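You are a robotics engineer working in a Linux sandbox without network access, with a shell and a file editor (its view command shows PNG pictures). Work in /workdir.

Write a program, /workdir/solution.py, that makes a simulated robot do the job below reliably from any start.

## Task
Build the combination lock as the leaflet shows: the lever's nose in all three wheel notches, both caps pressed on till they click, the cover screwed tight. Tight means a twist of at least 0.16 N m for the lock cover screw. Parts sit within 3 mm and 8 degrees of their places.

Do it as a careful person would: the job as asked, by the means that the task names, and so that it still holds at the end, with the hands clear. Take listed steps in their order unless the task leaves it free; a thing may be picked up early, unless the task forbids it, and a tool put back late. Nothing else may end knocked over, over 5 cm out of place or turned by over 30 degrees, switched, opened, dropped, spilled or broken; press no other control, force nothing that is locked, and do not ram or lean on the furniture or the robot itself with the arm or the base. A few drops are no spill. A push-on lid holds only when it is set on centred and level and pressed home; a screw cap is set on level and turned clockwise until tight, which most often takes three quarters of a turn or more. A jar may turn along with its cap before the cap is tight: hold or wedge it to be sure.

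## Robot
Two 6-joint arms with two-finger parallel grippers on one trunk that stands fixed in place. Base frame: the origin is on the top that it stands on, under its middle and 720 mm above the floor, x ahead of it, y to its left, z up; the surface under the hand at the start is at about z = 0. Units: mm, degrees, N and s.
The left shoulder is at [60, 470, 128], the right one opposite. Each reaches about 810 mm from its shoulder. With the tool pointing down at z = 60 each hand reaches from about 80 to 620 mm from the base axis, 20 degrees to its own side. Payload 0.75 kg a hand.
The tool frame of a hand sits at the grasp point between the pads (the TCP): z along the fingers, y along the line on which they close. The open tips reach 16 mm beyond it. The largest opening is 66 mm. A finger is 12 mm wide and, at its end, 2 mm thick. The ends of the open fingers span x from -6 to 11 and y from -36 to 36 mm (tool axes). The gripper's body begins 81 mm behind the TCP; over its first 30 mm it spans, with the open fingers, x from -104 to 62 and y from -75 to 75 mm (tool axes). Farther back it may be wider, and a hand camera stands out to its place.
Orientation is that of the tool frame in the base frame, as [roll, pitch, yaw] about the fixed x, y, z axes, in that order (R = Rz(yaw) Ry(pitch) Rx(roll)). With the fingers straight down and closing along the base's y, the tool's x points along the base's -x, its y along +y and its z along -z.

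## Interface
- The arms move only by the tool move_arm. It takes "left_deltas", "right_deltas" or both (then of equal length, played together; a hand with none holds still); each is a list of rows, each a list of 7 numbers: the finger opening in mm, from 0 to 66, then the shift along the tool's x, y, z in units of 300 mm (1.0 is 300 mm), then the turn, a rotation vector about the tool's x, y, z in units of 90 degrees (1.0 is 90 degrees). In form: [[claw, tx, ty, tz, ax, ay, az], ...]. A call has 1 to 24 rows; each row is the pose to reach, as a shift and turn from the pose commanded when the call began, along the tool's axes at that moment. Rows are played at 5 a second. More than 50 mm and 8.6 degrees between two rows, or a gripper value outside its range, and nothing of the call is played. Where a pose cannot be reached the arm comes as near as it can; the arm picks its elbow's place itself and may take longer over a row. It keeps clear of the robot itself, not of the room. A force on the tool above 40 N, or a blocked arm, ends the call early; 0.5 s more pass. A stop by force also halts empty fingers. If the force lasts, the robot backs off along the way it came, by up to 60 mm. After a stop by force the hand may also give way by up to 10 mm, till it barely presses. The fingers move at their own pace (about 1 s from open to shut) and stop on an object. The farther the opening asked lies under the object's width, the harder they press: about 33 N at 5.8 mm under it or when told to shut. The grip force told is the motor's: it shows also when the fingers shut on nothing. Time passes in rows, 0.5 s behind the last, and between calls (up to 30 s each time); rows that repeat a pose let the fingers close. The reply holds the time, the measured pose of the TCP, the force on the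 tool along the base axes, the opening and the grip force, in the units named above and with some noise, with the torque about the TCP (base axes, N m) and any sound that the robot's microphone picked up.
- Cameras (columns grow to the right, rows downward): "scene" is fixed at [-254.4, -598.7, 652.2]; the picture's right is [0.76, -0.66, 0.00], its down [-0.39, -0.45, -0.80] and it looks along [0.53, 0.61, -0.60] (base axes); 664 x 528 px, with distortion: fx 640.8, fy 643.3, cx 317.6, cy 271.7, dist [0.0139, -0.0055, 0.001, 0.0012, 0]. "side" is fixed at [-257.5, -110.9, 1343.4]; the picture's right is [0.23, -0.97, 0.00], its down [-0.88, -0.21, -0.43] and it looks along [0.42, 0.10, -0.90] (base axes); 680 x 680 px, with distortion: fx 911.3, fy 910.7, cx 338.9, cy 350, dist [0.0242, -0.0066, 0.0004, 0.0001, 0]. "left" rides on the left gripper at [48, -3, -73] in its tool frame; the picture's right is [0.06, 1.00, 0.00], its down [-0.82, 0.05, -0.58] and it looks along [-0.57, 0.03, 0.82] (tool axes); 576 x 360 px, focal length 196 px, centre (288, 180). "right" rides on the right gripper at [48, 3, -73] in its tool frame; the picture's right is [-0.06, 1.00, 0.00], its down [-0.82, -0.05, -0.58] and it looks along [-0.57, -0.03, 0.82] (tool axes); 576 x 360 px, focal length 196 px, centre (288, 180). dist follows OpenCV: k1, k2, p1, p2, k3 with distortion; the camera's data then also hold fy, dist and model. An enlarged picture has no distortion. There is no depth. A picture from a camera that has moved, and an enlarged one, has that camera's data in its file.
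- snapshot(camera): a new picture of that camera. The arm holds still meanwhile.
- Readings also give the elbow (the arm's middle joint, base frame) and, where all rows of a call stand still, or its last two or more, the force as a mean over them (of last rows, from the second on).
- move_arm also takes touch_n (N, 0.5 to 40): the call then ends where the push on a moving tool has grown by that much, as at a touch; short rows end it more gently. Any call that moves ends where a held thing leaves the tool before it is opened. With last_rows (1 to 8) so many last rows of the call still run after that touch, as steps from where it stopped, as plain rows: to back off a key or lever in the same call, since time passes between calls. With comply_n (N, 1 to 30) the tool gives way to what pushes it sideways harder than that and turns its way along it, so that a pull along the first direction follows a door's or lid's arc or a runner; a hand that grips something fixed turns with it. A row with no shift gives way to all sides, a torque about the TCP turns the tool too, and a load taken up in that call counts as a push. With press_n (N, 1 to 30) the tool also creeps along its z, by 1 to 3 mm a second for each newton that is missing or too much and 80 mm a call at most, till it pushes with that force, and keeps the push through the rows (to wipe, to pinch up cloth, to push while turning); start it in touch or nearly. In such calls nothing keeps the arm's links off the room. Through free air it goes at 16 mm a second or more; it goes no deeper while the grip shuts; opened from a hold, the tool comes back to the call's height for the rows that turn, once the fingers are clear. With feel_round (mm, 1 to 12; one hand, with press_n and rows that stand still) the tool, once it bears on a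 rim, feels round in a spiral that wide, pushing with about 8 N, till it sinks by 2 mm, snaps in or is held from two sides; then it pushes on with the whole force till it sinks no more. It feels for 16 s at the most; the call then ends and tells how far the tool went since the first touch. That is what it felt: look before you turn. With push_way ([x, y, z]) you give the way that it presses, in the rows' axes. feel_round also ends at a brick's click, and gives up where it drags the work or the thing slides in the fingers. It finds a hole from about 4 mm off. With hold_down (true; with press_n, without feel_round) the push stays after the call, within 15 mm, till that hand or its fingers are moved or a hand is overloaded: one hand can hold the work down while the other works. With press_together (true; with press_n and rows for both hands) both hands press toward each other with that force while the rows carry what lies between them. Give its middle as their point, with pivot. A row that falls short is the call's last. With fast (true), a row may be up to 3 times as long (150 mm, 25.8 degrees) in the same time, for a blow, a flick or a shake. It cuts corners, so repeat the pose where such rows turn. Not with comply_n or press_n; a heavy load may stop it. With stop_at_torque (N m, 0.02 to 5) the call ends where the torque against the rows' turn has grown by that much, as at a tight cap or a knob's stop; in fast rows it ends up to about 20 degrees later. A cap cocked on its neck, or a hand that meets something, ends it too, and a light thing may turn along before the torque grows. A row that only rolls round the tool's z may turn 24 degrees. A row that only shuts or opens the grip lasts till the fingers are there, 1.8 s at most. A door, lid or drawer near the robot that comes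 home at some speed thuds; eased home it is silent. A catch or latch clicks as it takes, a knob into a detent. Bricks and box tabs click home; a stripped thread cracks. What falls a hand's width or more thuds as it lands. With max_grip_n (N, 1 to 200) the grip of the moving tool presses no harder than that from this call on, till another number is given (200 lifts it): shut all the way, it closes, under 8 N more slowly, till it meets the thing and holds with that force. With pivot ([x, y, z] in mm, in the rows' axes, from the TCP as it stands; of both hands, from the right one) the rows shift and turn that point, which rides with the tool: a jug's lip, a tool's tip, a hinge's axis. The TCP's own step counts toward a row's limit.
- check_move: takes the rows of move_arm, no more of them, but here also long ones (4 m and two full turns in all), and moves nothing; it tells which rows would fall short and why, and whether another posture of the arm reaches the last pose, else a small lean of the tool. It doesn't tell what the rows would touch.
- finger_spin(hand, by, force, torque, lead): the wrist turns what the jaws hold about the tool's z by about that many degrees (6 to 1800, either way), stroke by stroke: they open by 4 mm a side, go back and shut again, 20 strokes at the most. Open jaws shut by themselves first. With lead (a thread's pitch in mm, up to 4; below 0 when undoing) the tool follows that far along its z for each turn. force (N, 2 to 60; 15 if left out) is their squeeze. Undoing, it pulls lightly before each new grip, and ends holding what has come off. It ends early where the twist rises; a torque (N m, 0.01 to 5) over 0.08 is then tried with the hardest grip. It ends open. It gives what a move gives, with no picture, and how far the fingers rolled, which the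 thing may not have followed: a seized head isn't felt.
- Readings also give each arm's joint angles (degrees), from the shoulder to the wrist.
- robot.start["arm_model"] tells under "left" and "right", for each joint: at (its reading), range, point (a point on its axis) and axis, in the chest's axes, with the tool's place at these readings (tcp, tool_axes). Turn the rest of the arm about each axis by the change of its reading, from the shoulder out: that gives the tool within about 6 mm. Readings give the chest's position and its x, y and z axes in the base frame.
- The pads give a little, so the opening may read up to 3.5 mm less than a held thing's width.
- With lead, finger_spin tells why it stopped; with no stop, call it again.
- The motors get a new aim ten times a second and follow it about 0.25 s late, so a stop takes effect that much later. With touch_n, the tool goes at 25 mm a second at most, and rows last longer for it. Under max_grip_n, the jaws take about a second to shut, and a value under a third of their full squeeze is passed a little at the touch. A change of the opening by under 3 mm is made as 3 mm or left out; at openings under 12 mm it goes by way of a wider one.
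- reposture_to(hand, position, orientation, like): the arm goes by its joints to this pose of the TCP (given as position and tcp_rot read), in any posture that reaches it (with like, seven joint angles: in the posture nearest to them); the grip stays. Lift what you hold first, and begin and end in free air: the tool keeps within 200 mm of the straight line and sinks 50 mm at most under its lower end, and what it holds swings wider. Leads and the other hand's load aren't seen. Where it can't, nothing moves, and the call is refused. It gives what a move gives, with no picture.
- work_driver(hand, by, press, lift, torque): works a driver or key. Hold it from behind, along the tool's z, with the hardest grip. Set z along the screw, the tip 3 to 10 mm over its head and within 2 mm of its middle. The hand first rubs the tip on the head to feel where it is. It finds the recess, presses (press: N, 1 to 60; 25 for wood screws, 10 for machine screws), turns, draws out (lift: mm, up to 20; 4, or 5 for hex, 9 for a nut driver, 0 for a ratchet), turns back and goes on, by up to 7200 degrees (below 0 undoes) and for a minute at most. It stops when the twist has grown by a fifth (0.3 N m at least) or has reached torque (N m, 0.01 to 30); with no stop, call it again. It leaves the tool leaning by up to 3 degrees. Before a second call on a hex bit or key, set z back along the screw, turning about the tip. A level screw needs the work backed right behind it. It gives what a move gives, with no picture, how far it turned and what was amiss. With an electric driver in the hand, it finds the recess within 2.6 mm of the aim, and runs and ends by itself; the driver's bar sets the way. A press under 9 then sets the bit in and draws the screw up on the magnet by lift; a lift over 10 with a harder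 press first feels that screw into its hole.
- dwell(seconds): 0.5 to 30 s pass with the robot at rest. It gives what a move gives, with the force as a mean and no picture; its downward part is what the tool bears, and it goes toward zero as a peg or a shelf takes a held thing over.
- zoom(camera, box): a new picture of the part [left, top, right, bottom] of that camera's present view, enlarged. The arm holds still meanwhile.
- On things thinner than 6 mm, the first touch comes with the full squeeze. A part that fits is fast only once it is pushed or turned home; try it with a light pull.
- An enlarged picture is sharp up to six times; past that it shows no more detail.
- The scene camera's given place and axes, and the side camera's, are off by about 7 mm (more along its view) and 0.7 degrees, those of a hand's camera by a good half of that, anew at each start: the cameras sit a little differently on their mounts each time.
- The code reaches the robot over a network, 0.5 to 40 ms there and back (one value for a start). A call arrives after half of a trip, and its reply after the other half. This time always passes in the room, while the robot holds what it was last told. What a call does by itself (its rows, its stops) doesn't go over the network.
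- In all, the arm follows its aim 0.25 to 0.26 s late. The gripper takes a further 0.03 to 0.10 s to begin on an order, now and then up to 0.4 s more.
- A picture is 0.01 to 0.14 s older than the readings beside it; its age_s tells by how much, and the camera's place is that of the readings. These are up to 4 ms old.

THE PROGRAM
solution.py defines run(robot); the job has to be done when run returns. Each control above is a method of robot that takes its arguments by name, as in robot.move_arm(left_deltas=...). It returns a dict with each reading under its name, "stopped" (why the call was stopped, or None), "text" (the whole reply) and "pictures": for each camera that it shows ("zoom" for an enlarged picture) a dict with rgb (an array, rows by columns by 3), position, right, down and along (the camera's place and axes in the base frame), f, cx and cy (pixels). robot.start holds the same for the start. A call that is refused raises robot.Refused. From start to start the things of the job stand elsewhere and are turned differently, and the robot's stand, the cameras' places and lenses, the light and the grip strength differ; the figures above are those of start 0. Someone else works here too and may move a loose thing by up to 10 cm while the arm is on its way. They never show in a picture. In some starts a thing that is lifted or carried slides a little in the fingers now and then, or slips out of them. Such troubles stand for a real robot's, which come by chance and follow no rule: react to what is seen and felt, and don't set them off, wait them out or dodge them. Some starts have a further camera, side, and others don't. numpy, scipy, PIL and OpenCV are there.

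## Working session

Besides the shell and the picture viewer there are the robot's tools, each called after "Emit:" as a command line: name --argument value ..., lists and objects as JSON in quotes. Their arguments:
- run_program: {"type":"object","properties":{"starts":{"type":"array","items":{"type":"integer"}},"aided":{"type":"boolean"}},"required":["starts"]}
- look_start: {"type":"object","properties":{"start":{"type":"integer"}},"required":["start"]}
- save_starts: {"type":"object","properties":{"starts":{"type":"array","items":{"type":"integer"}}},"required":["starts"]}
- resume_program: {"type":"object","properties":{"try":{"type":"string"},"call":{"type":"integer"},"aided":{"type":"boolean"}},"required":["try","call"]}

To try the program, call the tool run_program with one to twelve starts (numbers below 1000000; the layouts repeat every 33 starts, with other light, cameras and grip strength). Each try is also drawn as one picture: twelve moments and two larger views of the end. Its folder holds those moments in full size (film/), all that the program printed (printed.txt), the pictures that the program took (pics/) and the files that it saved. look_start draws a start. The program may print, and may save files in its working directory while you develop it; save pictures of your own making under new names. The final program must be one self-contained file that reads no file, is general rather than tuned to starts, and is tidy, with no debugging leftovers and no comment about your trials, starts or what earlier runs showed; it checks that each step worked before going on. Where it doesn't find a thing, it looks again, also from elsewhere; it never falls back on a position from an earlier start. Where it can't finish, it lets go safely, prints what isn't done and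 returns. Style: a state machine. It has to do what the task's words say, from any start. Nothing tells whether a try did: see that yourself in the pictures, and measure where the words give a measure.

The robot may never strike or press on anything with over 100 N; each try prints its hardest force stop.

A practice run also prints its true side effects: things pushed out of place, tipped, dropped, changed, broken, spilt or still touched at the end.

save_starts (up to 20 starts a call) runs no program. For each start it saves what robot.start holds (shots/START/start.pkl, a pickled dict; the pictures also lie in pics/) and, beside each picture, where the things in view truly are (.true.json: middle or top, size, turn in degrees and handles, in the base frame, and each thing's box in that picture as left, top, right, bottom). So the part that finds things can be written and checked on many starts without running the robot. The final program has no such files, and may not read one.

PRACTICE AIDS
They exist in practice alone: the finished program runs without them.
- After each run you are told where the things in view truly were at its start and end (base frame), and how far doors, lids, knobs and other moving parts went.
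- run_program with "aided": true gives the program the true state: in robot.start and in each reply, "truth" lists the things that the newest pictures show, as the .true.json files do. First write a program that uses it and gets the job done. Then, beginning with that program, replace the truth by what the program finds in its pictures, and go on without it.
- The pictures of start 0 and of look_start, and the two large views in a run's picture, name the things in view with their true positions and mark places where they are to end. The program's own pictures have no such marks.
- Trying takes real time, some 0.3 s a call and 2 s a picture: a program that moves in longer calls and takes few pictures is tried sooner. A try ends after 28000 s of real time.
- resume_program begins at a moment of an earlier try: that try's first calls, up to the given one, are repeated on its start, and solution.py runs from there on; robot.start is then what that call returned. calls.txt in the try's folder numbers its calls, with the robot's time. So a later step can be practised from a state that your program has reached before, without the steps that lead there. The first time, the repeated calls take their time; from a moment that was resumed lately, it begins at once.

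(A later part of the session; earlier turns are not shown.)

```bash
cd /workdir && cat src/80_job.py; cat dev/det.py dev/off.py dev/ref.py dev/fake.py dev/log.py
```

```text
# ---------------------------------------------------------------- the job

NUDGES = [(-1.3, 0), (1.3, 0), (0, 1.3), (0, -1.3), (0, 0), (-2.6, 0), (2.6, 0), (-1.5, 1.8), (1.5, -1.8), (-1.5, -1.8), (1.5, 1.8)]


class Job:
    """The state machine: every state is a method that returns the next one."""

    def __init__(self, robot):
        self.link = Link(robot)
        self.arms = self.left, self.right = Arm(self.link, 'left'), Arm(self.link, 'right')
        self.parts = leaflet()
        self.base = self.ground = self.space = self.part = self.move = self.held = None

    # ------------------------------------------------------------ helpers

    def others(self, part=None):
        return [(BASE, self.base)] + [p.placed for p in self.parts if p.pose is not None and p is not part]

    def travel(self, arm, T, load=()):
        """Take the hand, and the points of what it holds, to a pose by a clear way."""
        if not arm.in_step:
            arm.regain_step()
        points = np.vstack([hand_points(arm.opening if len(load) == 0 else self.move.width), *load])
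        path = self.space.route(arm, arm.inverse(T), points)
        arm.trim = np.zeros(6)
        if not arm.follow((path[:1], 25), (path[1:-1], 40), (path[-2:-1], 40), (path[-1:], 18)):
            raise Trouble('the arm was stopped on its way')

    def park(self, arm):
        T = shift(300, -380 * arm.sign, 230) @ rot(Z, 25 * arm.sign) @ DOWN
        if norm(arm.pose[:3, 3] - T[:3, 3]) > 30:
            self.travel(arm, T)

    def rise(self, arm, height):
        start = arm.forward(arm.aim)
        if not arm.go(shift(z=height) @ start, 12):
            raise Trouble('the arm was stopped while rising')

    def look(self, arm, shape, pose, margin):
        return take_view(arm, (apply(pose, shape.corners)[:, None] + margin * np.vstack([np.eye(3), -np.eye(3)])).reshape(-1, 3))

    def check_hold(self):
        width = self.move.arm.read('grip_width')
        if not -4.5 < width - self.move.width < 1.5:
            raise Trouble(f'the {self.part.name} is not in the fingers')

    def carry(self, goal):
        load = apply(self.held, self.part.shape.corners)
        self.travel(self.move.arm, goal @ inv(self.held), [load])
        self.check_hold()

    def let_go(self):
        arm = self.move.arm
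        arm.grip(jaw_opening(self.move.width))
        self.held = None
        self.rise(arm, HOVER)

    # ------------------------------------------------------------ states

    def choose(self):
        self.part = next((part for part in self.parts if not part.fitted), None)
        return self.plan if self.part else None

    def plan(self):
        self.space = Space(self.ground, self.others(self.part))
        task = self.space, self.arms, self.part.kind, self.part.pose, self.base @ self.part.target
        self.move = plan_move(*task, [])
        if self.move.cost > 2 * MOVE_COST:
            self.move = plan_move(*task, self.space.clearings(4))
        if not np.isfinite(self.move.cost):
            raise Trouble(f'no grip leads the {self.part.name} to its place')
        self.part.pose = self.move.start
        m = self.move; note('PLAN', self.part.name, m.arm.side, round(m.cost, 1), 'final' if m.final else m.goal[:3, 3], 'tilts', [round(float(angle_between((p @ m.grip)[:3, 2], -UP))) for p in (m.start, m.goal)], m.arm.inverse(m.start @ m.grip).round(), m.arm.inverse(m.goal @ m.grip).round(), 'pt', inv(m.grip)[:3, 3]) #dev
        return self.pick

    def pick(self):
        part, move, arm = self.part, self.move, self.move.arm
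        self.park(self.arms[arm is self.left])
        if part.kind is cover and move.final:
            self.travel(arm, shift(z=HOVER + 14) @ move.goal @ move.grip)
            arm.land(shift(z=HOVER) @ move.goal @ move.grip, 1.0, tries=1)
            seat = inv(self.base) @ move.goal
            self.sight_lock(arm)
            move.goal = self.base @ seat
        hover = shift(z=HOVER) @ part.pose @ move.grip
        arm.opening = jaw_opening(move.width)
        self.travel(arm, shift(z=14) @ hover)
        arm.land(hover, 1.0, tries=1)
        view = self.look(arm, *part.placed, 8)
        found = fit(part.shape, part.pose, [view], (3, 3, 0.7, 0.3, 0.3, 4), 2.5, others=self.others(part))
        part.pose = found.pose
        grasp = part.pose @ move.grip
        clear = apply(part.pose, part.shape.corners)[:, Z].max() - apply(grasp, (0, 0, FINGER_TIP))[Z] + 3
        arm.land(grasp, 1.3, clear, tries=3)
        arm.grip(0)
        miss = apply(inv(arm.pose), grasp[:3, 3]) * (1, 0, 1)
        note('  grip', arm.read('grip_width'), arm.read('grip_force'), 'miss', miss) #dev
        self.check_hold()
        self.held = self.gripped = shift(*miss) @ inv(move.grip)
        self.rise(arm, HOVER)
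        return self.align if move.final else self.set_down

    def set_down(self):
        move, arm = self.move, self.move.arm
        self.carry(shift(z=24) @ move.goal)
        arm.land(shift(z=8) @ move.goal @ inv(self.held), 2.0, tries=2)
        arm.go(move.goal @ inv(self.held), 3)
        self.part.pose = arm.pose @ self.held
        self.let_go()
        return self.plan

    def sight_lock(self, arm, *views):
        """Correct the lock's place by a picture from where the hand is."""
        views = [self.look(arm, BASE, self.base, 0), *views]
        found = fit(BASE, self.base, views, (2, 2, 0.02, 0.002, 0.002, 0.6), 2.0, others=self.others(), slack=0.05)
        if found.seen > 80:
            self.base = found.pose
        for part in self.parts:
            if part.fitted:
                part.pose = self.base @ part.seat

    def sight_held(self):
        """Measure how the part sits in the fingers, and where the lock is."""
        part, arm = self.part, self.move.arm
        part.pose = arm.pose @ self.held
        view = self.look(arm, *part.placed, 10)
        view.gap = self.move.width + 2
        if part.kind is not cover:
            self.sight_lock(arm, view)
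        fits = [fit(part.shape, shift(z=-slid) @ view.tool @ self.gripped, [view], (1.0, 0.15, 0.6, 0.3, 1.5, 1.5), 1.5, axes=view.tool)
                for slid in (0, 3, 6)]
        found = max(zip(fits, (0, 0.03, 0.04)), key=lambda pair: pair[0].score - pair[1])[0]
        note('  HELD', pose_step(inv(view.tool) @ found.pose @ inv(self.gripped)), [round(f.score, 2) for f in fits]) #dev
        self.held = inv(view.tool) @ found.pose

    def home(self, height=0.0):
        """The tool's pose with the held part over its seat."""
        return shift(*self.nudge, height) @ self.base @ self.seat @ inv(self.held)

    def height(self):
        """How far the held part is above its seat."""
        return (self.move.arm.pose @ self.held - self.base @ self.seat)[Z, 3]

    def lower(self, height):
        """Lower the held part; tells whether it went along."""
        arm = self.move.arm
        moved = arm.go(self.home(height), 3)
        note('  push', round(height, 1), arm.pose[:3, 3] - self.home(height)[:3, 3], arm.read('wrist_force'), arm.read('grip_width')) #dev
        self.check_hold()
        return moved and self.height() < height + 3

    def align(self):
        part, arm = self.part, self.move.arm
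        self.seat = shift(z=-part.drop) @ inv(self.base) @ self.move.goal
        self.nudge, self.pecks = np.zeros(2), 0
        self.carry(shift(z=part.entry + 26) @ self.base @ self.seat)
        arm.land(self.home(part.entry + 12), 1.0, tries=1)
        self.sight_held()
        return self.enter

    def enter(self):
        """Bring the part onto its pin or into its hole."""
        part, arm = self.part, self.move.arm
        arm.land(self.home(part.entry + 3), 0.8)
        self.clicks = self.link.clicks
        if self.lower(part.entry - 5) or self.height() < part.entry - 2:
            return self.press if part.kind in (post_cap, lever_cap) else self.insert
        return self.peck

    def peck(self):
        """Lift off the rim and aim a little to the side."""
        arm = self.move.arm
        if self.pecks == len(NUDGES):
            raise Trouble(f'the {self.part.name} does not find its way in')
        arm.go(self.home(self.part.entry + 12), 6)
        if not arm.in_step:
            arm.regain_step()
        self.sight_held()
        ahead = heading(arm.pose[:3, X])
        self.nudge = apply(rot(Z, ahead), (*NUDGES[self.pecks], 0))[:2]
        self.pecks += 1
        note('  PECK', self.nudge) #dev
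        return self.enter

    def press(self):
        """Push a cap on until it clicks."""
        for depth in (1, 4, 7, 10, 13):
            if self.link.clicks > self.clicks:
                break
            self.lower(-depth)
        if self.link.clicks == self.clicks:
            return self.peck
        self.move.arm.go(self.home(self.height()), 5)
        return self.release

    def insert(self):
        """Take the part down as far as the fingers can follow it."""
        part, arm = self.part, self.move.arm
        lifts = np.arange(0, part.drop + 3, 0.5)
        free = np.isfinite(self.space.crowding(shift(z=lifts - 0.8) @ self.home(), hand_points(jaw_opening(self.move.width))))
        lowest = lifts[free.argmax()] if free.any() else part.drop
        for height in np.r_[np.arange(self.height() - 8, lowest + 2, -8), lowest]:
            if not self.lower(height) and not self.wiggle(height):
                break
        return self.release

    def wiggle(self, height):
        """Turn and rock the part a little while it is pushed down; tells whether it came free."""
        arm, axis = self.move.arm, self.base @ self.seat
        height = max(height, self.height() - 5)
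        for turn, x, y in ((3, 0, 0), (-3, 0, 0), (0, 1.5, 0), (0, -1.5, 0), (0, 0, 1.5), (0, 0, -1.5), (6, 0, 0), (-6, 0, 0)):
            arm.go(axis @ shift(x, y) @ rot(Z, turn) @ inv(axis) @ self.home(height), 2)
            note('  wiggle', turn, x, y, self.height() - height, arm.read('wrist_force')) #dev
            if self.height() < height + 2:
                return self.lower(height)
        return False

    def release(self):
        part, arm = self.part, self.move.arm
        self.let_go()
        part.pose, part.fitted = self.base @ part.seat, True
        close = self.look(arm, *part.placed, 8)
        self.sight_lock(arm, close)
        found = fit(part.shape, self.base @ part.seat, [close], (0.3, 0.3, 3, 1, 1, 4), 2.5, others=self.others(part))
        note('SEATED', part.name, pose_step(inv(self.base @ part.seat) @ found.pose), round(found.score, 2)) #dev
        if part.kind is bolt:
            found = fit(part.shape, self.base @ part.seat, [close], (0.7, 0.7, 0.05, 0.02, 0.02, 1), 1.5, others=self.others(part))
            change = inv(self.base) @ found.pose @ inv(part.seat)
            note('BOLT', pose_step(inv(self.base @ part.seat) @ found.pose)) #dev
            for rider in self.parts:
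                if rider.kind in (bolt, lever, lever_cap):
                    rider.seat = shift(*apply(change, rider.seat[:3, 3]) - rider.seat[:3, 3]) @ rider.seat
        return self.choose

    def run(self, state):
        while state:
            state = state()
"""offline detection test"""
from dev.off import *
from collections import defaultdict
runs=RUNS[int(sys.argv[1])::2] if sys.argv[1] in '01' else sys.argv[1:]
for run in runs:
    arms,views,truth=survey_of(run); R=pickle.load(open(f'/tmp/ref_{run}.pkl','rb')); t0=time.time()
    S=Survey(views); t1=time.time()
    things=[Part('base',base,BRONZE),Part('board',board,WOOD),Part('tray',tray,WOOD),Part('driver',driver,RED)]+leaflet()
    things=things[:3]+sorted(things[3:],key=lambda p:-p.shape.radius)
    ground,loose=[],[]; line=[]; out={}; obst=0; cols={}
    for p in things:
        t=time.time(); fl=p.kind in (tray,board)
        if p.kind is bolt: obst=S.obstacles(ground+loose)
        T=S.find(p,draw_solids([] if fl else ground),loose+(ground if fl else []),obst)
        if T is None: line.append(f'{p.name}:NONE'); continue
        p.pose=T; (ground if fl else loose).append(p.placed); out[p.name]=T
        refs=[v for k,v in R.items() if k.rstrip(' 123')==p.name.rstrip(' 123')]; e=''
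        if refs:
            r=min(refs,key=lambda v:norm(apply(v[0],p.shape.middle)-p.middle)); d=norm(apply(r[0],p.shape.middle)-p.middle)
            a=angle_between(r[0][:3,2],p.pose[:3,2]) if p.kind.round else angle_between(r[0][:3,0],p.pose[:3,0])
            if p.kind is cover: a=abs(wrap(heading(T[:3,0])-r[4]['yaw']))
            if p.kind.round and r[4]['tilt'] in (0,180): a=abs(angle_between(T[:3,2],UP)-r[4]['tilt']); d=d*(d>3.5)
            if p.kind in (spring,spacer): a=min(a,180-a)
            if d>1.5 or a>6: e=f' !!d{d:.0f}a{a:.0f}t{angle_between(p.pose[:3,2],UP):.0f}'
        k=[i for i,l in enumerate(S.log) if l[3] is T][0]; others=[l for l in S.log if l[3] is not T]
        rival=max([l[2] for l in others],default=0); sc=S.log[k][2]
        if k>1 or e or rival>.7*sc or (p.kind is driver): line.append(f'{p.name[:3]}{p.name[-1]}#{k}/{len(S.log)} L{S.log[k][1]*100:.0f} s{sc*100:.0f}'+(f'>{rival*100:.0f}' if others else '')+e)
        mask=cv2.erode((draw_solids([p.placed])>0).astype('uint8'),np.ones((3,3)))>0; cols[p.name]=np.median(S.tints[60 if p.kind is cover else 20 if p.middle[2]>12 else 8][mask],0)
    pickle.dump((out,obst,cols),open(f'/tmp/det_{run}.pkl','wb'))
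    print(run,'%.0fs'%(time.time()-t0),' | '.join(line),flush=True)
"""offline access to logged runs"""
import pickle, glob, os, time, sys
from core import *
np.set_printoptions(precision=2, suppress=True, linewidth=200)
class _R: pass
def load(run, upto=None):
    if not run.startswith('/'): run = '/workdir/runs/' + run
    L = pickle.load(open(run + '/log.pkl', 'rb'))
    R = _R(); R.start = L[0][2]; link = Link(R); arms = [Arm(link, 'left'), Arm(link, 'right')]
    fs = sorted((f for f in glob.glob(run + '/pics/*.png') if '/000_' not in f), key=lambda f: int(os.path.basename(f).split('_')[0]))
    files = dict(zip([i for i, l in enumerate(L) if l[0] in ('snapshot', 'zoom')], fs))
    views = []; truth = {}
    for i, (n, kw, r) in enumerate(L[:upto]):
        if 'left_position' in r: link.reading = r
        for t in r.get('truth') or []:
            key = t['name']
            if key in ('wheel spacer', 'lock cover screw'):
                k = 0
                while f'{key}{k}' in truth and norm(np.subtract(truth[f'{key}{k}']['centre'], t['centre'])) > 5: k += 1
                key = f'{key}{k}'
            truth.setdefault(key, t)
        if n in ('snapshot', 'zoom') and kw['camera'] in ('left', 'right'):
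            p = dict(list(r['pictures'].values())[0]); p['rgb'] = cv2.imread(files[i])[..., ::-1].copy()
            v = View(arms[kw['camera'] == 'right'], p); v.i = i; v.kind = n; views.append(v)
    return L, arms, views, truth
def calibrated(run):
    L, arms, views, truth = load(run); f = f'/workdir/runs/{run}/cal.pkl'
    if not os.path.exists(f):
        Z_ = [v for v in views[:72] if v.kind == 'zoom']; e = calibrate(arms, Z_)
        pickle.dump(([(a.offset, a.mount) for a in arms], {v.i: v.correction for v in Z_}, e), open(f, 'wb'))
    A, C, e = pickle.load(open(f, 'rb'))
    for a, (o, m) in zip(arms, A): a.offset, a.mount = o, m
    for v in views: v.correction = C.get(v.i, C.get(v.i + 1, np.eye(4))); v.update()
    return L, arms, views, truth
from mont import mont
def overlay(view, items, k=1, col=(0,255,0), crop=None):
    im = cv2.resize(np.clip(view.rgb[..., ::-1]*min(2.,110/np.median(view.rgb)),0,255).astype('uint8'), None, fx=k, fy=k, interpolation=cv2.INTER_CUBIC); allp = []
    for shape, pose in items:
        P, px, n, sc = seen_edges(shape, pose, view, [it for it in items if it[0] is not shape]); allp.append(px)
        for p, d in zip((px + .5) * k - .5, n):
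            t = np.array([-d[1], d[0]]) * 1.5
            cv2.line(im, tuple(((p - t) * 16).astype(int)), tuple(((p + t) * 16).astype(int)), col, 1, cv2.LINE_AA, 4)
    if crop and len(np.vstack(allp)):
        allp = np.vstack(allp) * k; c = (allp.min(0) + allp.max(0)) / 2; r = np.ptp(allp, axis=0).max() / 2 * 1.25 + 8
        M = np.array([[1, 0, r - c[0]], [0, 1, r - c[1]]]) * crop / (2 * r); im = cv2.warpAffine(im, M, (crop, crop), flags=cv2.INTER_LINEAR)
    return im
def measure(make, par, pose, views, spread, reach=2, fixed=(), others=(), slack=.3, rounds=14, end=.2):
    """fit pose and dimensions"""
    par = dict(par); keys = [k for k in par if k not in fixed]; p0 = np.array([par[k] for k in keys], float) + np.arange(1, len(keys) + 1) ** 2 * 1.3e-4 + .003
    frame = shift(*pose[:3, 3]); st = np.zeros(6 + 2 * len(views) + len(keys)); K = len(keys)
    stiff = 1 / np.r_[spread, np.full(2 * len(views), slack), np.full(K, 2.)] ** 2
    def build(s): return make(**{**par, **dict(zip(keys, p0 + s[len(s) - K:]))}), frame @ small_pose(s[:6]) @ inv(frame) @ pose
    for blur in list(np.geomspace(reach, end, rounds)) + [end] * 3:
        sh, T = build(st); N = np.diag(stiff); g = -stiff * st; alt = []
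        for j in list(range(6)) + list(range(len(st) - K, len(st))):
            s = st.copy(); s[j] += 1e-4; alt.append((j, *build(s)))
        sc_all = []
        for i, v in enumerate(views):
            P, px, n, sc = seen_edges(sh, T, v, others)
            if len(P) < 6: continue
            full = apply(T, sh.outline(apply(inv(T), v.eye))[0]); idx = np.array([np.argmin(norm(full - p, axis=1)) for p in P])
            w = np.hypot(blur * sc, .8); off, s_ = find_edges(v, px + sc[:, None] * st[6 + 2 * i:8 + 2 * i], n, w)
            J = np.zeros((len(P), len(st))); J[:, 6 + 2 * i:8 + 2 * i] = n
            for j, s2, T2 in alt:
                f2 = apply(T2, s2.outline(apply(inv(T2), v.eye))[0])
                if len(f2) == len(full): J[:, j] = ((v.project(f2[idx])[0] - px) * n).sum(1) / sc / 1e-4
            W = s_ * (sc / w) ** 2; N += J.T @ (W[:, None] * J); g += J.T @ (W * off / sc); sc_all.append(s_)
        st += np.linalg.solve(N, g)
    sd = np.sqrt(np.diag(inv(N)))
    print(' '.join(f'{k}={a:.2f}({b:.2f})' for k, a, b in zip(keys, p0 + st[len(st) - K:], sd[len(st) - K:])), 'score %.2f' % np.concatenate(sc_all).mean())
    sh, T = build(st); print('  pose', pose_step(T), 'drift', np.std(st[6:6 + 2 * len(views)]))
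    return sh, T
def use_cal(arms, views, run):
    A, C, e = pickle.load(open(f'/workdir/runs/{run}/cal.pkl', 'rb'))
    for a, (o, m) in zip(arms, A): a.offset, a.mount = o, m
    for v in views: v.update()
def tri(obs):
    A = np.zeros((3, 3)); b = np.zeros(3)
    for v, px in obs:
        d = unit(v.on_plane(px, 0) - v.eye); M = np.eye(3) - np.outer(d, d); A += M; b += M @ v.eye
    return np.linalg.solve(A, b)
SH = {'brass lock wheel': WHEEL, 'steel lock wheel': WHEEL, 'copper lock wheel': WHEEL, 'wheel spacer': SPACER, 'drive disc': DISC, 'lock bolt': BOLT, 'lock lever': LEVER,
      'relock spring': SPRING, 'relock plunger': PLUNGER, 'lock cover': COVER, 'post cap': POST_CAP, 'lever cap': LEVER_CAP, 'lock cover screw': SCREW}
STARTS = (0, 1, 3, 7, 8, 9, 11, 13, 16, 19, 20, 22)
def crops(views, p, r=45, n=4, size=300):
    p = np.array(p, float); c = []
    for v in views:
        px, d = v.project(p)
        if d > 50 and v.inside(px, 25) and not finger_shape(round(v.width, 1)).hides(apply(inv(v.tool), p[None]), apply(inv(v.tool), v.eye), 3)[0]: c.append((v.focal / d, v, px))
    c.sort(key=lambda x: -x[0]); out = []
    for sc, v, px in c[:n]:
        k = size / (2 * r * sc); M = np.array([[k, 0, size / 2 - k * px[0]], [0, k, size / 2 - k * px[1]]])
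        out.append(cv2.warpAffine(np.clip(v.rgb[..., ::-1] * min(2., 110 / np.median(v.rgb)), 0, 255).astype('uint8'), M, (size, size), flags=cv2.INTER_CUBIC))
    return out + [np.zeros((size, size, 3), 'uint8')] * (n - len(out))
def state_views(run, state):
    """arms from a saved state, views of the run keyed by log index"""
    run = '/workdir/runs/' + run; d = pickle.load(open(f'{run}/state_{state}.pkl', 'rb')); L = pickle.load(open(run + '/log.pkl', 'rb'))
    R = _R(); R.start = pickle.load(open('/workdir/shots/0/start.pkl', 'rb')); link = Link(R); arms = [Arm(link, 'left'), Arm(link, 'right')]
    for a, v in zip(arms, d['arms']): vars(a).update(v)
    fs = sorted((f for f in glob.glob(run + '/pics/*.png') if '/000_' not in f), key=lambda f: int(os.path.basename(f).split('_')[0]))
    idx = [i for i, l in enumerate(L) if l[0] in ('snapshot', 'zoom')]; files = dict(zip(idx, fs[len(fs) - len(idx):])); views = {}
    for i, (n, kw, r) in enumerate(L):
        if 'left_position' in r: link.reading = r
        if n in ('snapshot', 'zoom') and kw['camera'] in ('left', 'right'):
            p = dict(list(r['pictures'].values())[0]); p['rgb'] = cv2.imread(files[i])[..., ::-1].copy(); views[i] = View(arms[kw['camera'] == 'right'], p)
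    return d, arms, views
RUNS = [f'026_start{s}' for s in (2, 4, 5, 6, 10, 12, 14, 15, 16, 17, 18, 21)] + [f'008_start{s}' for s in STARTS if s != 16]
def survey_of(run):
    L, arms, views, truth = calibrated(run)
    return arms, [v for v in views[:72] if v.kind == 'zoom'], truth
"""reference poses: truth-seeded search -> /tmp/ref_<run>.pkl"""
from dev.off import *
from dev.prep import NAMES
for run in RUNS[int(sys.argv[1])::2]:
    arms,views,truth=survey_of(run); out={}; t0=time.time()
    for p in leaflet():
        t=truth.get(NAMES[p.name])
        if t is None: print(run,'no truth',p.name); continue
        c=np.array(t['centre']); vs=best_views(views,c+(0,0,3),[],8)
        g=t['foot_top_z'][0]; g=18 if g>=17 else 10 if g>5 else 0
        tr=search(p.kind,c[:2],vs,(g-.5,),[],steps=6)
        fs=[fit(p.shape,f.pose,vs,(2,2,.7,.3,.3,8),1.5) for f in tr[:3]]
        f=max(fs,key=lambda f:f.score); out[p.name]=(f.pose,f.score,tr[0].score,len(vs),t)
    pickle.dump(out,open(f'/tmp/ref_{run}.pkl','wb'))
    print(run,round(time.time()-t0,1),' '.join(f'{k.split()[0][:3]}{k[-1]} {v[1]:.2f}/{v[2]:.2f}/{v[3]}' for k,v in out.items()),flush=True)
"""kinematic stand-in for the robot, to catch slips in the code"""
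import pickle, numpy as np
from scipy.spatial.transform import Rotation as Rot
class Fake:
    class Refused(Exception): pass
    def __init__(s, n=0):
        s.start = pickle.load(open(f'/workdir/shots/{n}/start.pkl', 'rb')); s.r = {k: v for k, v in s.start.items() if k != 'pictures'}; s.t = 0
        s.P = {h: (np.array(s.r[h + '_position']), Rot.from_euler('xyz', s.r[h + '_tcp_rot'], degrees=True)) for h in ('left', 'right')}
    def rep(s):
        r = dict(s.r, stopped=None, t=s.t, text='')
        for h, (p, R) in s.P.items(): r[h + '_position'] = p; r[h + '_tcp_rot'] = R.as_euler('xyz', degrees=True)
        return r
    def move_arm(s, **k):
        for h in s.P:
            if h + '_deltas' in k:
                rows = np.array(k[h + '_deltas']); assert len(rows) <= 24
                d = np.diff(np.vstack([np.zeros(7), rows]), axis=0)
                assert np.linalg.norm(d[:, 1:4], axis=1).max() * 300 < 50, d; assert np.linalg.norm(d[:, 4:], axis=1).max() * 90 < 8.6, np.linalg.norm(d[:, 4:], axis=1) * 90
                p, R = s.P[h]; s.P[h] = (p + R.apply(rows[-1, 1:4] * 300), R * Rot.from_rotvec(rows[-1, 4:] * 90, degrees=True)); s.t += .2 * len(rows) + .55
        return s.rep()
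    def reposture_to(s, hand, position, orientation, like=None):
        s.P[hand] = (np.array(position), Rot.from_euler('xyz', orientation, degrees=True)); return s.rep()
    def snapshot(s, camera): return {'pictures': {camera: s.start['pictures'][camera]}}
    def zoom(s, camera, box): return {'pictures': {'zoom': s.start['pictures'][camera]}}
import pickle, time
np.set_printoptions(precision=2, suppress=True, linewidth=200)
LOG = []
def _strip(r):
    d = {k: v for k, v in r.items() if k != 'pictures'}
    d['pictures'] = {c: {k: v for k, v in p.items() if k != 'rgb'} for c, p in (r.get('pictures') or {}).items()}
    return d
class Logged:
    def __init__(s, robot):
        s.robot = robot; s.start = robot.start; s.Refused = robot.Refused
        LOG.append(('start', {}, _strip(robot.start)))
    def __getattr__(s, name):
        def f(**kw):
            r = getattr(s.robot, name)(**kw); LOG.append((name, kw, _strip(r)))
            extra = [l for l in r.get('text', '').splitlines() if l.split(':')[0].split('_')[0] not in ('left', 'right', 't', 'chest position', 'chest axes') and 'allow a turn' not in l]
            if extra and name not in ('zoom', 'snapshot'): note('  >>', name, ' | '.join(extra)[:400])
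            return r
        return f
def save_log(): pickle.dump(LOG, open('log.pkl', 'wb'))
_out = None
def note(*a):
    global _out
    if _out is None: _out = open('notes.txt', 'a')
    print(f'[{len(LOG)-1}]', *a, file=_out, flush=True)
```

```bash
cd /workdir && cat dev/e10.py dev/h.py; echo ------; cat dev/e9.py; echo -----; tail -45 runs/019_start0/solution.py | cut -c1-260; echo -----; tail -32 runs/021_start0/solution.py | cut -c1-260; echo -----; tail -30 runs/025_start0/solution.py | cut -c1-260
```

```text
def take_over(job, move, back):
    part, giver, taker = job.part, job.move.arm, move.arm
    pose = giver.pose @ job.held
    wait = pose @ move.grip @ shift(z=-back)
    taker.opening = jaw_opening(move.width) + 4
    job.travel(taker, shift(z=14) @ wait)
    taker.land(wait, 1.0, tries=1)
    pose = giver.pose @ job.held
    view = job.look(taker, DRIVER, pose, 10)
    fingers = [(finger_shape(round(giver.read('grip_width'), 1)), giver.pose)]
    pose = fit(DRIVER, pose, [view], (2, 2, 2, 2, 2, 0.01), 3, axes=pose, others=fingers).pose
    note('in giver', pose_step(inv(giver.pose @ job.held) @ pose))
    job.held = inv(giver.pose) @ pose
    grasp = pose @ move.grip
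    taker.go(grasp @ shift(z=-back), 8)
    taker.go(grasp @ shift(z=-25), 8); note('near', pose_step(inv(grasp) @ taker.pose))
    taker.learn_trim(1.0)
    taker.go(grasp, 5); note('there', pose_step(inv(giver.pose @ job.held @ move.grip) @ taker.pose))
    job.link.call('snapshot', camera='scene'); job.link.call('snapshot', camera=giver.side)
    pose = giver.pose @ job.held
    held = inv(taker.pose) @ pose
    note('grip', taker.grip(0), taker.read('grip_force'), pose_step(inv(giver.pose @ job.held @ move.grip) @ taker.pose), giver.read('wrist_force'), taker.read('wrist_force'))
    giver.grip(jaw_opening(job.move.width) + 4)
    giver.go(giver.forward(giver.aim) @ shift(z=-(70 if back > 80 else 110)), 12)
    job.move = move; job.held = job.gripped = inv(move.grip)
    note('width', taker.read('grip_width'))
    job.park(giver)
def run(robot):
    job, n = load_state(robot, '021_start0/state_515.pkl'); arm = job.move.arm
    try:
        arm.grip(20); arm.go(shift(z=45) @ arm.forward(arm.aim), 8)
        (i0, i1), (j0, j1) = map_cells(np.array([[405, -280], [475, -30]])); job.ground[i0:i1, j0:j1] = np.where(job.ground[i0:i1, j0:j1] == 30, 0, job.ground[i0:i1, j0:j1])
        job.part.pose = job.base @ shift(*PILLARS[0], 85); job.part.fitted = True
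        job.parts.append(Part('screwdriver', driver, np.eye(4), 0)); job.part = part = job.parts[-1]
        part.pose = make_pose([446.8249, -272.2, 4.0187], np.array([[-0.0031, -0.9983, -0.0584], [0.0539, -0.0585, 0.9968], [-0.9985, -0.0001, 0.054]]))
        M = shift(300, 0, 210) @ rot(Z, 90) @ rot(Y, 60) @ shift(z=-120)
        job.space = Space(job.ground, job.others(part))
        job.move = m = plan_move(job.space, [job.right], driver, part.pose, M, []); part.pose = m.start
        note('PLAN', m.cost, m.arm.inverse(m.start @ m.grip), m.arm.inverse(m.goal @ m.grip))
        job.pick()
        job.carry(shift(z=14) @ m.goal); m.arm.land(m.goal @ inv(job.held), 2, tries=1)
        G = min((rot(Z, a) @ AXIAL_GRIP for a in (90, 270)), key=lambda G: abs(job.left.inverse(m.goal @ G)[5]))
        take_over(job, Move(job.left, m.goal, m.goal, G, HANDLE_WIDTH, True, 0), 100)
        save_state(job, 'handed', n)
        arm = job.left; screw_pose = job.parts[-3].pose
        head = apply(screw_pose, (0, 0, 4.1)); way = heading(head - arm.shoulder)
        P = shift(*head) @ rot(Z, way) @ rot(Y, -3) @ rot(Z, np.arange(0, 360, 10.))
        P = P[np.nanargmin(abs(arm.inverse(P @ inv(job.held))[:, 5]))]
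        note('q', arm.inverse(P @ inv(job.held)), arm.inverse(shift(z=30) @ P @ inv(job.held)))
        load = apply(job.held, DRIVER.corners)
        arm.follow(([arm.inverse(shift(z=40) @ rot(Z, 0) @ shift(*-30 * unit((head - arm.shoulder)[:2])) @ P @ inv(job.held))], 25))
        arm.land(shift(z=14) @ P @ inv(job.held), 1, tries=1)
        v1 = job.look(arm, DRIVER, arm.pose @ job.held, 10); v2 = take_view(arm, head + 22 * np.vstack([np.eye(3), -np.eye(3)]))
        for v in (v1, v2): v.gap = 34
        f = fit(DRIVER, v1.tool @ job.held, [v1, v2], (2, 1, 2, 1.5, 2, 0.01), 4, axes=v1.tool, slack=.05)
        f = fit(DRIVER, f.pose, [v2, v1], (2, 1, 2, 1.5, 2, 0.01), 1, axes=v1.tool, slack=.05)
        job.held = inv(v1.tool) @ f.pose; note('held', job.held)
        f2 = fit(SCREW, screw_pose, [v2], (2, 2, .3, .1, .1, .1), 2.5, others=[job.parts[13].placed, (DRIVER, f.pose)])
        head = apply(f2.pose, (0, 0, 4.1))
        T = P @ inv(job.gripped); T[:3, 3] += head - (T @ job.held)[:3, 3]
        arm.land(shift(z=5) @ T, 0.8); take_view(arm, head + 22 * np.vstack([np.eye(3), -np.eye(3)]))
        save_state(job, 'aimed', n)
        t0 = job.link.reading['t']
        r = job.link.call('work_driver', hand='left', by=360, press=10, lift=4, torque=0.3)
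        note(r['text'], job.link.reading['t'] - t0, (arm.pose @ job.held)[:3, 3] - head)
        take_view(arm, head + 22 * np.vstack([np.eye(3), -np.eye(3)])); job.link.call('snapshot', camera='scene')
    finally:
        save_log()
_fit = fit; _ov = [0]
def _name(shape): return next((k for k, v in globals().items() if v is shape and k.isupper()), '?')
def fit(shape, pose, views, spread, reach, axes=np.eye(4), others=(), slack=0.3):
    f = _fit(shape, pose, views, spread, reach, axes, others, slack)
    if len(views) <= 2 and _name(shape) != '?':
        fr = make_pose(apply(pose, shape.middle), axes[:3, :3]); _ov[0] += 1
        note('  fit', _ov[0], _name(shape), pose_step(inv(fr) @ f.pose @ inv(pose) @ fr), 'score %.2f n %d' % (f.score, f.seen))
        v = views[0]; im = np.clip(v.rgb[..., ::-1] * min(2., 110 / np.median(v.rgb)), 0, 255).astype('uint8').copy()
        P, px, n, sc = seen_edges(shape, f.pose, v, others)
        for p in px: cv2.circle(im, tuple((p * 16).astype(int)), 10, (0, 255, 0), -1, cv2.LINE_AA, 4)
        cv2.putText(im, f'{_ov[0]} {_name(shape)} {f.score:.2f}', (4, 18), 0, .6, (0, 255, 255), 2); cv2.imwrite(f'ov{_ov[0]:03d}.jpg', im)
    return f
def known_job(robot, start=0):
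    job = Job(Logged(robot)); K = pickle.loads(KNOWN)[start]
    for a, (o, m) in zip(job.arms, K['cal']): a.offset, a.mount = o, m; a.aim = a.joints
    job.base = K['base']
    for p in job.parts: p.pose = K['poses'][p.name]
    job.ground = np.zeros(MAP_SHAPE, np.float32)
    def block(x0, x1, y0, y1, h):
        (i0, i1), (j0, j1) = map_cells(np.array([[x0, y0], [x1, y1]])); job.ground[i0:i1, j0:j1] = h
    block(280, 515, 215, 400, 10); block(208, 370, -260, -62, 10); block(400, 600, -560, -270, 100); block(220, 380, -480, -345, 60); block(410, 470, -260, -40, 30)
    block(545, 700, -600, 800, 400); block(-200, 700, 548, 800, 1000); block(-45, 45, -45, 45, 66); block(-200, 25, -30, 30, 1000)
    return job
ARM_KEYS = ('offset', 'trim', 'opening', 'command', 'aim', 'in_step', 'lens', 'frame', 'told_mount', 'mount')
def save_state(job, tag, offset=0):
    n = len(LOG) - 1 + offset; m = job.move
    d = dict(reading=_strip(job.link.reading), arms=[{k: getattr(a, k) for k in ARM_KEYS} for a in job.arms],
             parts=[{k: v for k, v in vars(p).items() if k != 'kind'} for p in job.parts], part=job.part and job.parts.index(job.part),
             move=m and dict(vars(m), arm=job.arms.index(m.arm)), n=n,
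             rest={k: v for k, v in vars(job).items() if isinstance(v, (np.ndarray, int, float, str, type(None))) and k not in ('part', 'move', 'space')})
    d['rest']['ground'] = job.ground.astype(np.float16)
    pickle.dump(d, open(f'state_{n}.pkl', 'wb')); note('STATE', n, tag)
def load_state(robot, path):
    d = pickle.load(open('/workdir/runs/' + path, 'rb')); real = robot.start
    class Pre: start = pickle.load(open('/workdir/shots/0/start.pkl', 'rb'))
    job = Job(Pre); job.link.robot = Logged(robot); job.link.reading = real if 'left_position' in real else d['reading']
    vars(job).update(d['rest']); job.ground = job.ground.astype(np.float32)
    for a, v in zip(job.arms, d['arms']): vars(a).update(v)
    if len(d['parts']) > len(job.parts): job.parts.append(Part('screwdriver', driver, np.eye(4), 0))
    for p, v in zip(job.parts, d['parts']): vars(p).update(v)
    if d['part'] is not None: job.part = job.parts[d['part']]
    if d['move']: job.move = Move(**dict(d['move'], arm=job.arms[d['move']['arm']]))
    job.space = Space(job.ground, job.others(job.part))
    return job, d['n']
def drive(job, state, until=lambda: False, offset=0):
    try:
        while state and not until():
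            if state.__name__ in ('choose', 'enter', 'release', 'tighten'): save_state(job, state.__name__ + ' ' + (job.part.name if job.part else ''), offset)
            state = state()
    finally:
        save_log()
------
def run(robot):
    link = Link(Logged(robot)); arms = L, R = Arm(link, 'left'), Arm(link, 'right')
    try:
        L.regain_step(); R.regain_step()
        R.follow(([R.inverse(parking(R))], 40))
        for arm in arms:
            for q in survey_postures(arm, 0):
                if not arm.follow(([q], 40)): note('STOP', q); arm.regain_step()
                link.call('zoom', camera=arm.side, box=(SURVEY_BOX * np.tile(arm.frame, 2)).astype(int).tolist())
            arm.follow(([arm.inverse(parking(arm))], 40))
        link.call('snapshot', camera='scene')
    finally:
        save_log()
-----
    n = len(LOG) - 1 + offset; m = job.move
    d = dict(reading=_strip(job.link.reading), arms=[{k: getattr(a, k) for k in ARM_KEYS} for a in job.arms],
             parts=[{k: v for k, v in vars(p).items() if k != 'kind'} for p in job.parts], part=job.part and job.parts.index(job.part),
             move=m and dict(vars(m), arm=job.arms.index(m.arm)), n=n,
             rest={k: v for k, v in vars(job).items() if isinstance(v, (np.ndarray, int, float, str, type(None))) and k not in ('part', 'move', 'space')})
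    d['rest']['ground'] = job.ground.astype(np.float16)
    pickle.dump(d, open(f'state_{n}.pkl', 'wb')); note('STATE', n, tag)
def load_state(robot, path):
    d = pickle.load(open('/workdir/runs/' + path, 'rb')); real = robot.start
    class Pre: start = pickle.load(open('/workdir/shots/0/start.pkl', 'rb'))
    job = Job(Pre); job.link.robot = Logged(robot); job.link.reading = real if 'left_position' in real else d['reading']
    vars(job).update(d['rest']); job.ground = job.ground.astype(np.float32)
    for a, v in zip(job.arms, d['arms']): vars(a).update(v)
    for p, v in zip(job.parts, d['parts']): vars(p).update(v)
    if d['part'] is not None: job.part = job.parts[d['part']]
    if d['move']: job.move = Move(**dict(d['move'], arm=job.arms[d['move']['arm']]))
    job.space = Space(job.ground, job.others(job.part))
    return job, d['n']
def drive(job, state, until=lambda: False, offset=0):
    try:
        while state and not until():
            if state.__name__ in ('choose', 'enter', 'release', 'tighten'): save_state(job, state.__name__ + ' ' + (job.part.name if job.part else ''), offset)
            state = state()
    finally:
        save_log()


def run(robot):
    job, n = load_state(robot, '018_start0/state_422.pkl'); arm = job.move.arm; part = job.part
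    note('diverged?', arm.pose[:3,3] - arm.forward(arm.aim)[:3,3], arm.read('grip_width'))
    cov = job.parts[13]
    arm.land(shift(0, 0, 0) @ job.home(30), 1.0, tries=1); part.pose = arm.pose @ job.held
    v = job.look(arm, COVER, cov.pose, 5)
    f = fit(COVER, cov.pose, [v], (2, 2, 1, .3, .3, .6), 2.5, others=[part.placed]); cov.pose = f.pose
    job.base = cov.pose @ inv(cov.seat)
    arm.land(job.home(part.entry + 3), 0.6)
    for h in (1, -2, -5, -8, -11):
        ok = job.lower(h); note('height', job.height())
        if job.height() > h + 5: break
    job.look(arm, SCREW, arm.pose @ job.held, 10)
    save_state(job, 'pushed', n)
    arm.go(job.home(job.height() - 1), 3); pose = arm.pose @ job.held
    arm.grip(20); arm.go(shift(z=30) @ arm.forward(arm.aim), 8)
    v = job.look(arm, SCREW, pose, 10); f = fit(SCREW, pose, [v], (1, 1, 2, 8, 8, .1), 2.5); note('stands', pose_step(inv(job.base @ job.seat) @ f.pose))
    save_state(job, 'released', n); save_log()
-----
    if d['move']: job.move = Move(**dict(d['move'], arm=job.arms[d['move']['arm']]))
    job.space = Space(job.ground, job.others(job.part))
    return job, d['n']
def drive(job, state, until=lambda: False, offset=0):
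    try:
        while state and not until():
            if state.__name__ in ('choose', 'enter', 'release', 'tighten'): save_state(job, state.__name__ + ' ' + (job.part.name if job.part else ''), offset)
            state = state()
    finally:
        save_log()


def run(robot):
    job, n = load_state(robot, '020_start0/state_443.pkl'); arm = job.move.arm; part = job.part
    T = arm.forward(arm.aim); P0 = T[:3, 3].copy(); pose = job.base @ shift(*PILLARS[0], 90.5)
    def roll(to, step=20, **kw):
        k = int(abs(to - arm.aim[5]) / step) + 1; d = np.linspace(0, to - arm.aim[5], k + 1)[1:]
        c = arm.command + d[:, None] * np.eye(6)[5]; arm.aim[5] = to
        return arm.send(list(c), **kw)
    for stroke in range(10):
        arm.grip(20); roll(-150)
        z = max(-0.83 * stroke, -5.0)
        Tn = arm.forward(arm.aim); Tn[:3, 3] = P0 + (0, 0, z); arm.go(Tn, 2)
        e0 = arm.pose[:3, 3] - P0
        v = job.look(arm, SCREW, pose, 10); f = fit(SCREW, shift(z=z) @ pose, [v], (.1, .1, 3, .1, .1, .1), 2.5)
        w = arm.grip(0); tq = []
        for to in (-140, -50, 50, 150):
            roll(to); tq.append((arm.read('torque')[2], round(arm.joints[5] - to, 2)))
        note('stroke', stroke, e0, w, arm.read('grip_force'), tq, arm.pose[:3, 3] - P0, arm.read('wrist_force'))
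        save_state(job, 'spun', n)
    arm.grip(20); arm.go(shift(z=30) @ arm.forward(arm.aim), 8); job.look(arm, SCREW, pose, 14)
    save_log()
-----
    return job, d['n']
def drive(job, state, until=lambda: False, offset=0):
    try:
        while state and not until():
            if state.__name__ in ('choose', 'enter', 'release', 'tighten'): save_state(job, state.__name__ + ' ' + (job.part.name if job.part else ''), offset)
            state = state()
    finally:
        save_log()


def run(robot):
    job, n = load_state(robot, '023_start0/state_548.pkl'); arm = job.left
    try:
        T = shift(z=-5) @ arm.forward(arm.aim); P = T @ job.held; head = P[:3, 3]
        def show(tag):
            note(tag, 'tip', (arm.pose @ job.held)[:3, 3] - head, 'j6', round(arm.joints[5], 1), arm.read('wrist_force'), arm.read('torque'), arm.read('grip_width'))
        def pic(): take_view(arm, head + 22 * np.vstack([np.eye(3), -np.eye(3)]))
        arm.go(shift(z=-12) @ T, 3); show('in 12'); pic()
        for thr in (0.22, 0.3, 0.4, 0.5, 0.7):
            turn = abs(arm.joints[5])
            poses = shift(z=-12) @ P @ rot(Z, -turn - np.arange(3, 73, 3.)) @ inv(job.held)
            if turn > 95: break
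            done = arm.send([arm.command_for(q) for q in arm.inverse(poses)], stop_at_torque=thr)
            if done: arm.aim = arm.inverse(poses[-1])
            show(f'thr {thr} done {done}'); pic()
            if not done:
                arm.go(shift(z=-12) @ P @ rot(Z, -abs(arm.joints[5]) + 3) @ inv(job.held), 3); show('again')
        arm.go(shift(z=15) @ P @ rot(Z, -abs(arm.joints[5]) + 3) @ inv(job.held), 4); show('out'); pic(); take_view(arm)
    finally:
        save_log()
```

```bash
cd /workdir && (./py -W ignore dev/det.py 0 > /tmp/d0.txt 2>&1 & ./py -W ignore dev/det.py 1 > /tmp/d1.txt 2>&1 &)
```

```text
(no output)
```

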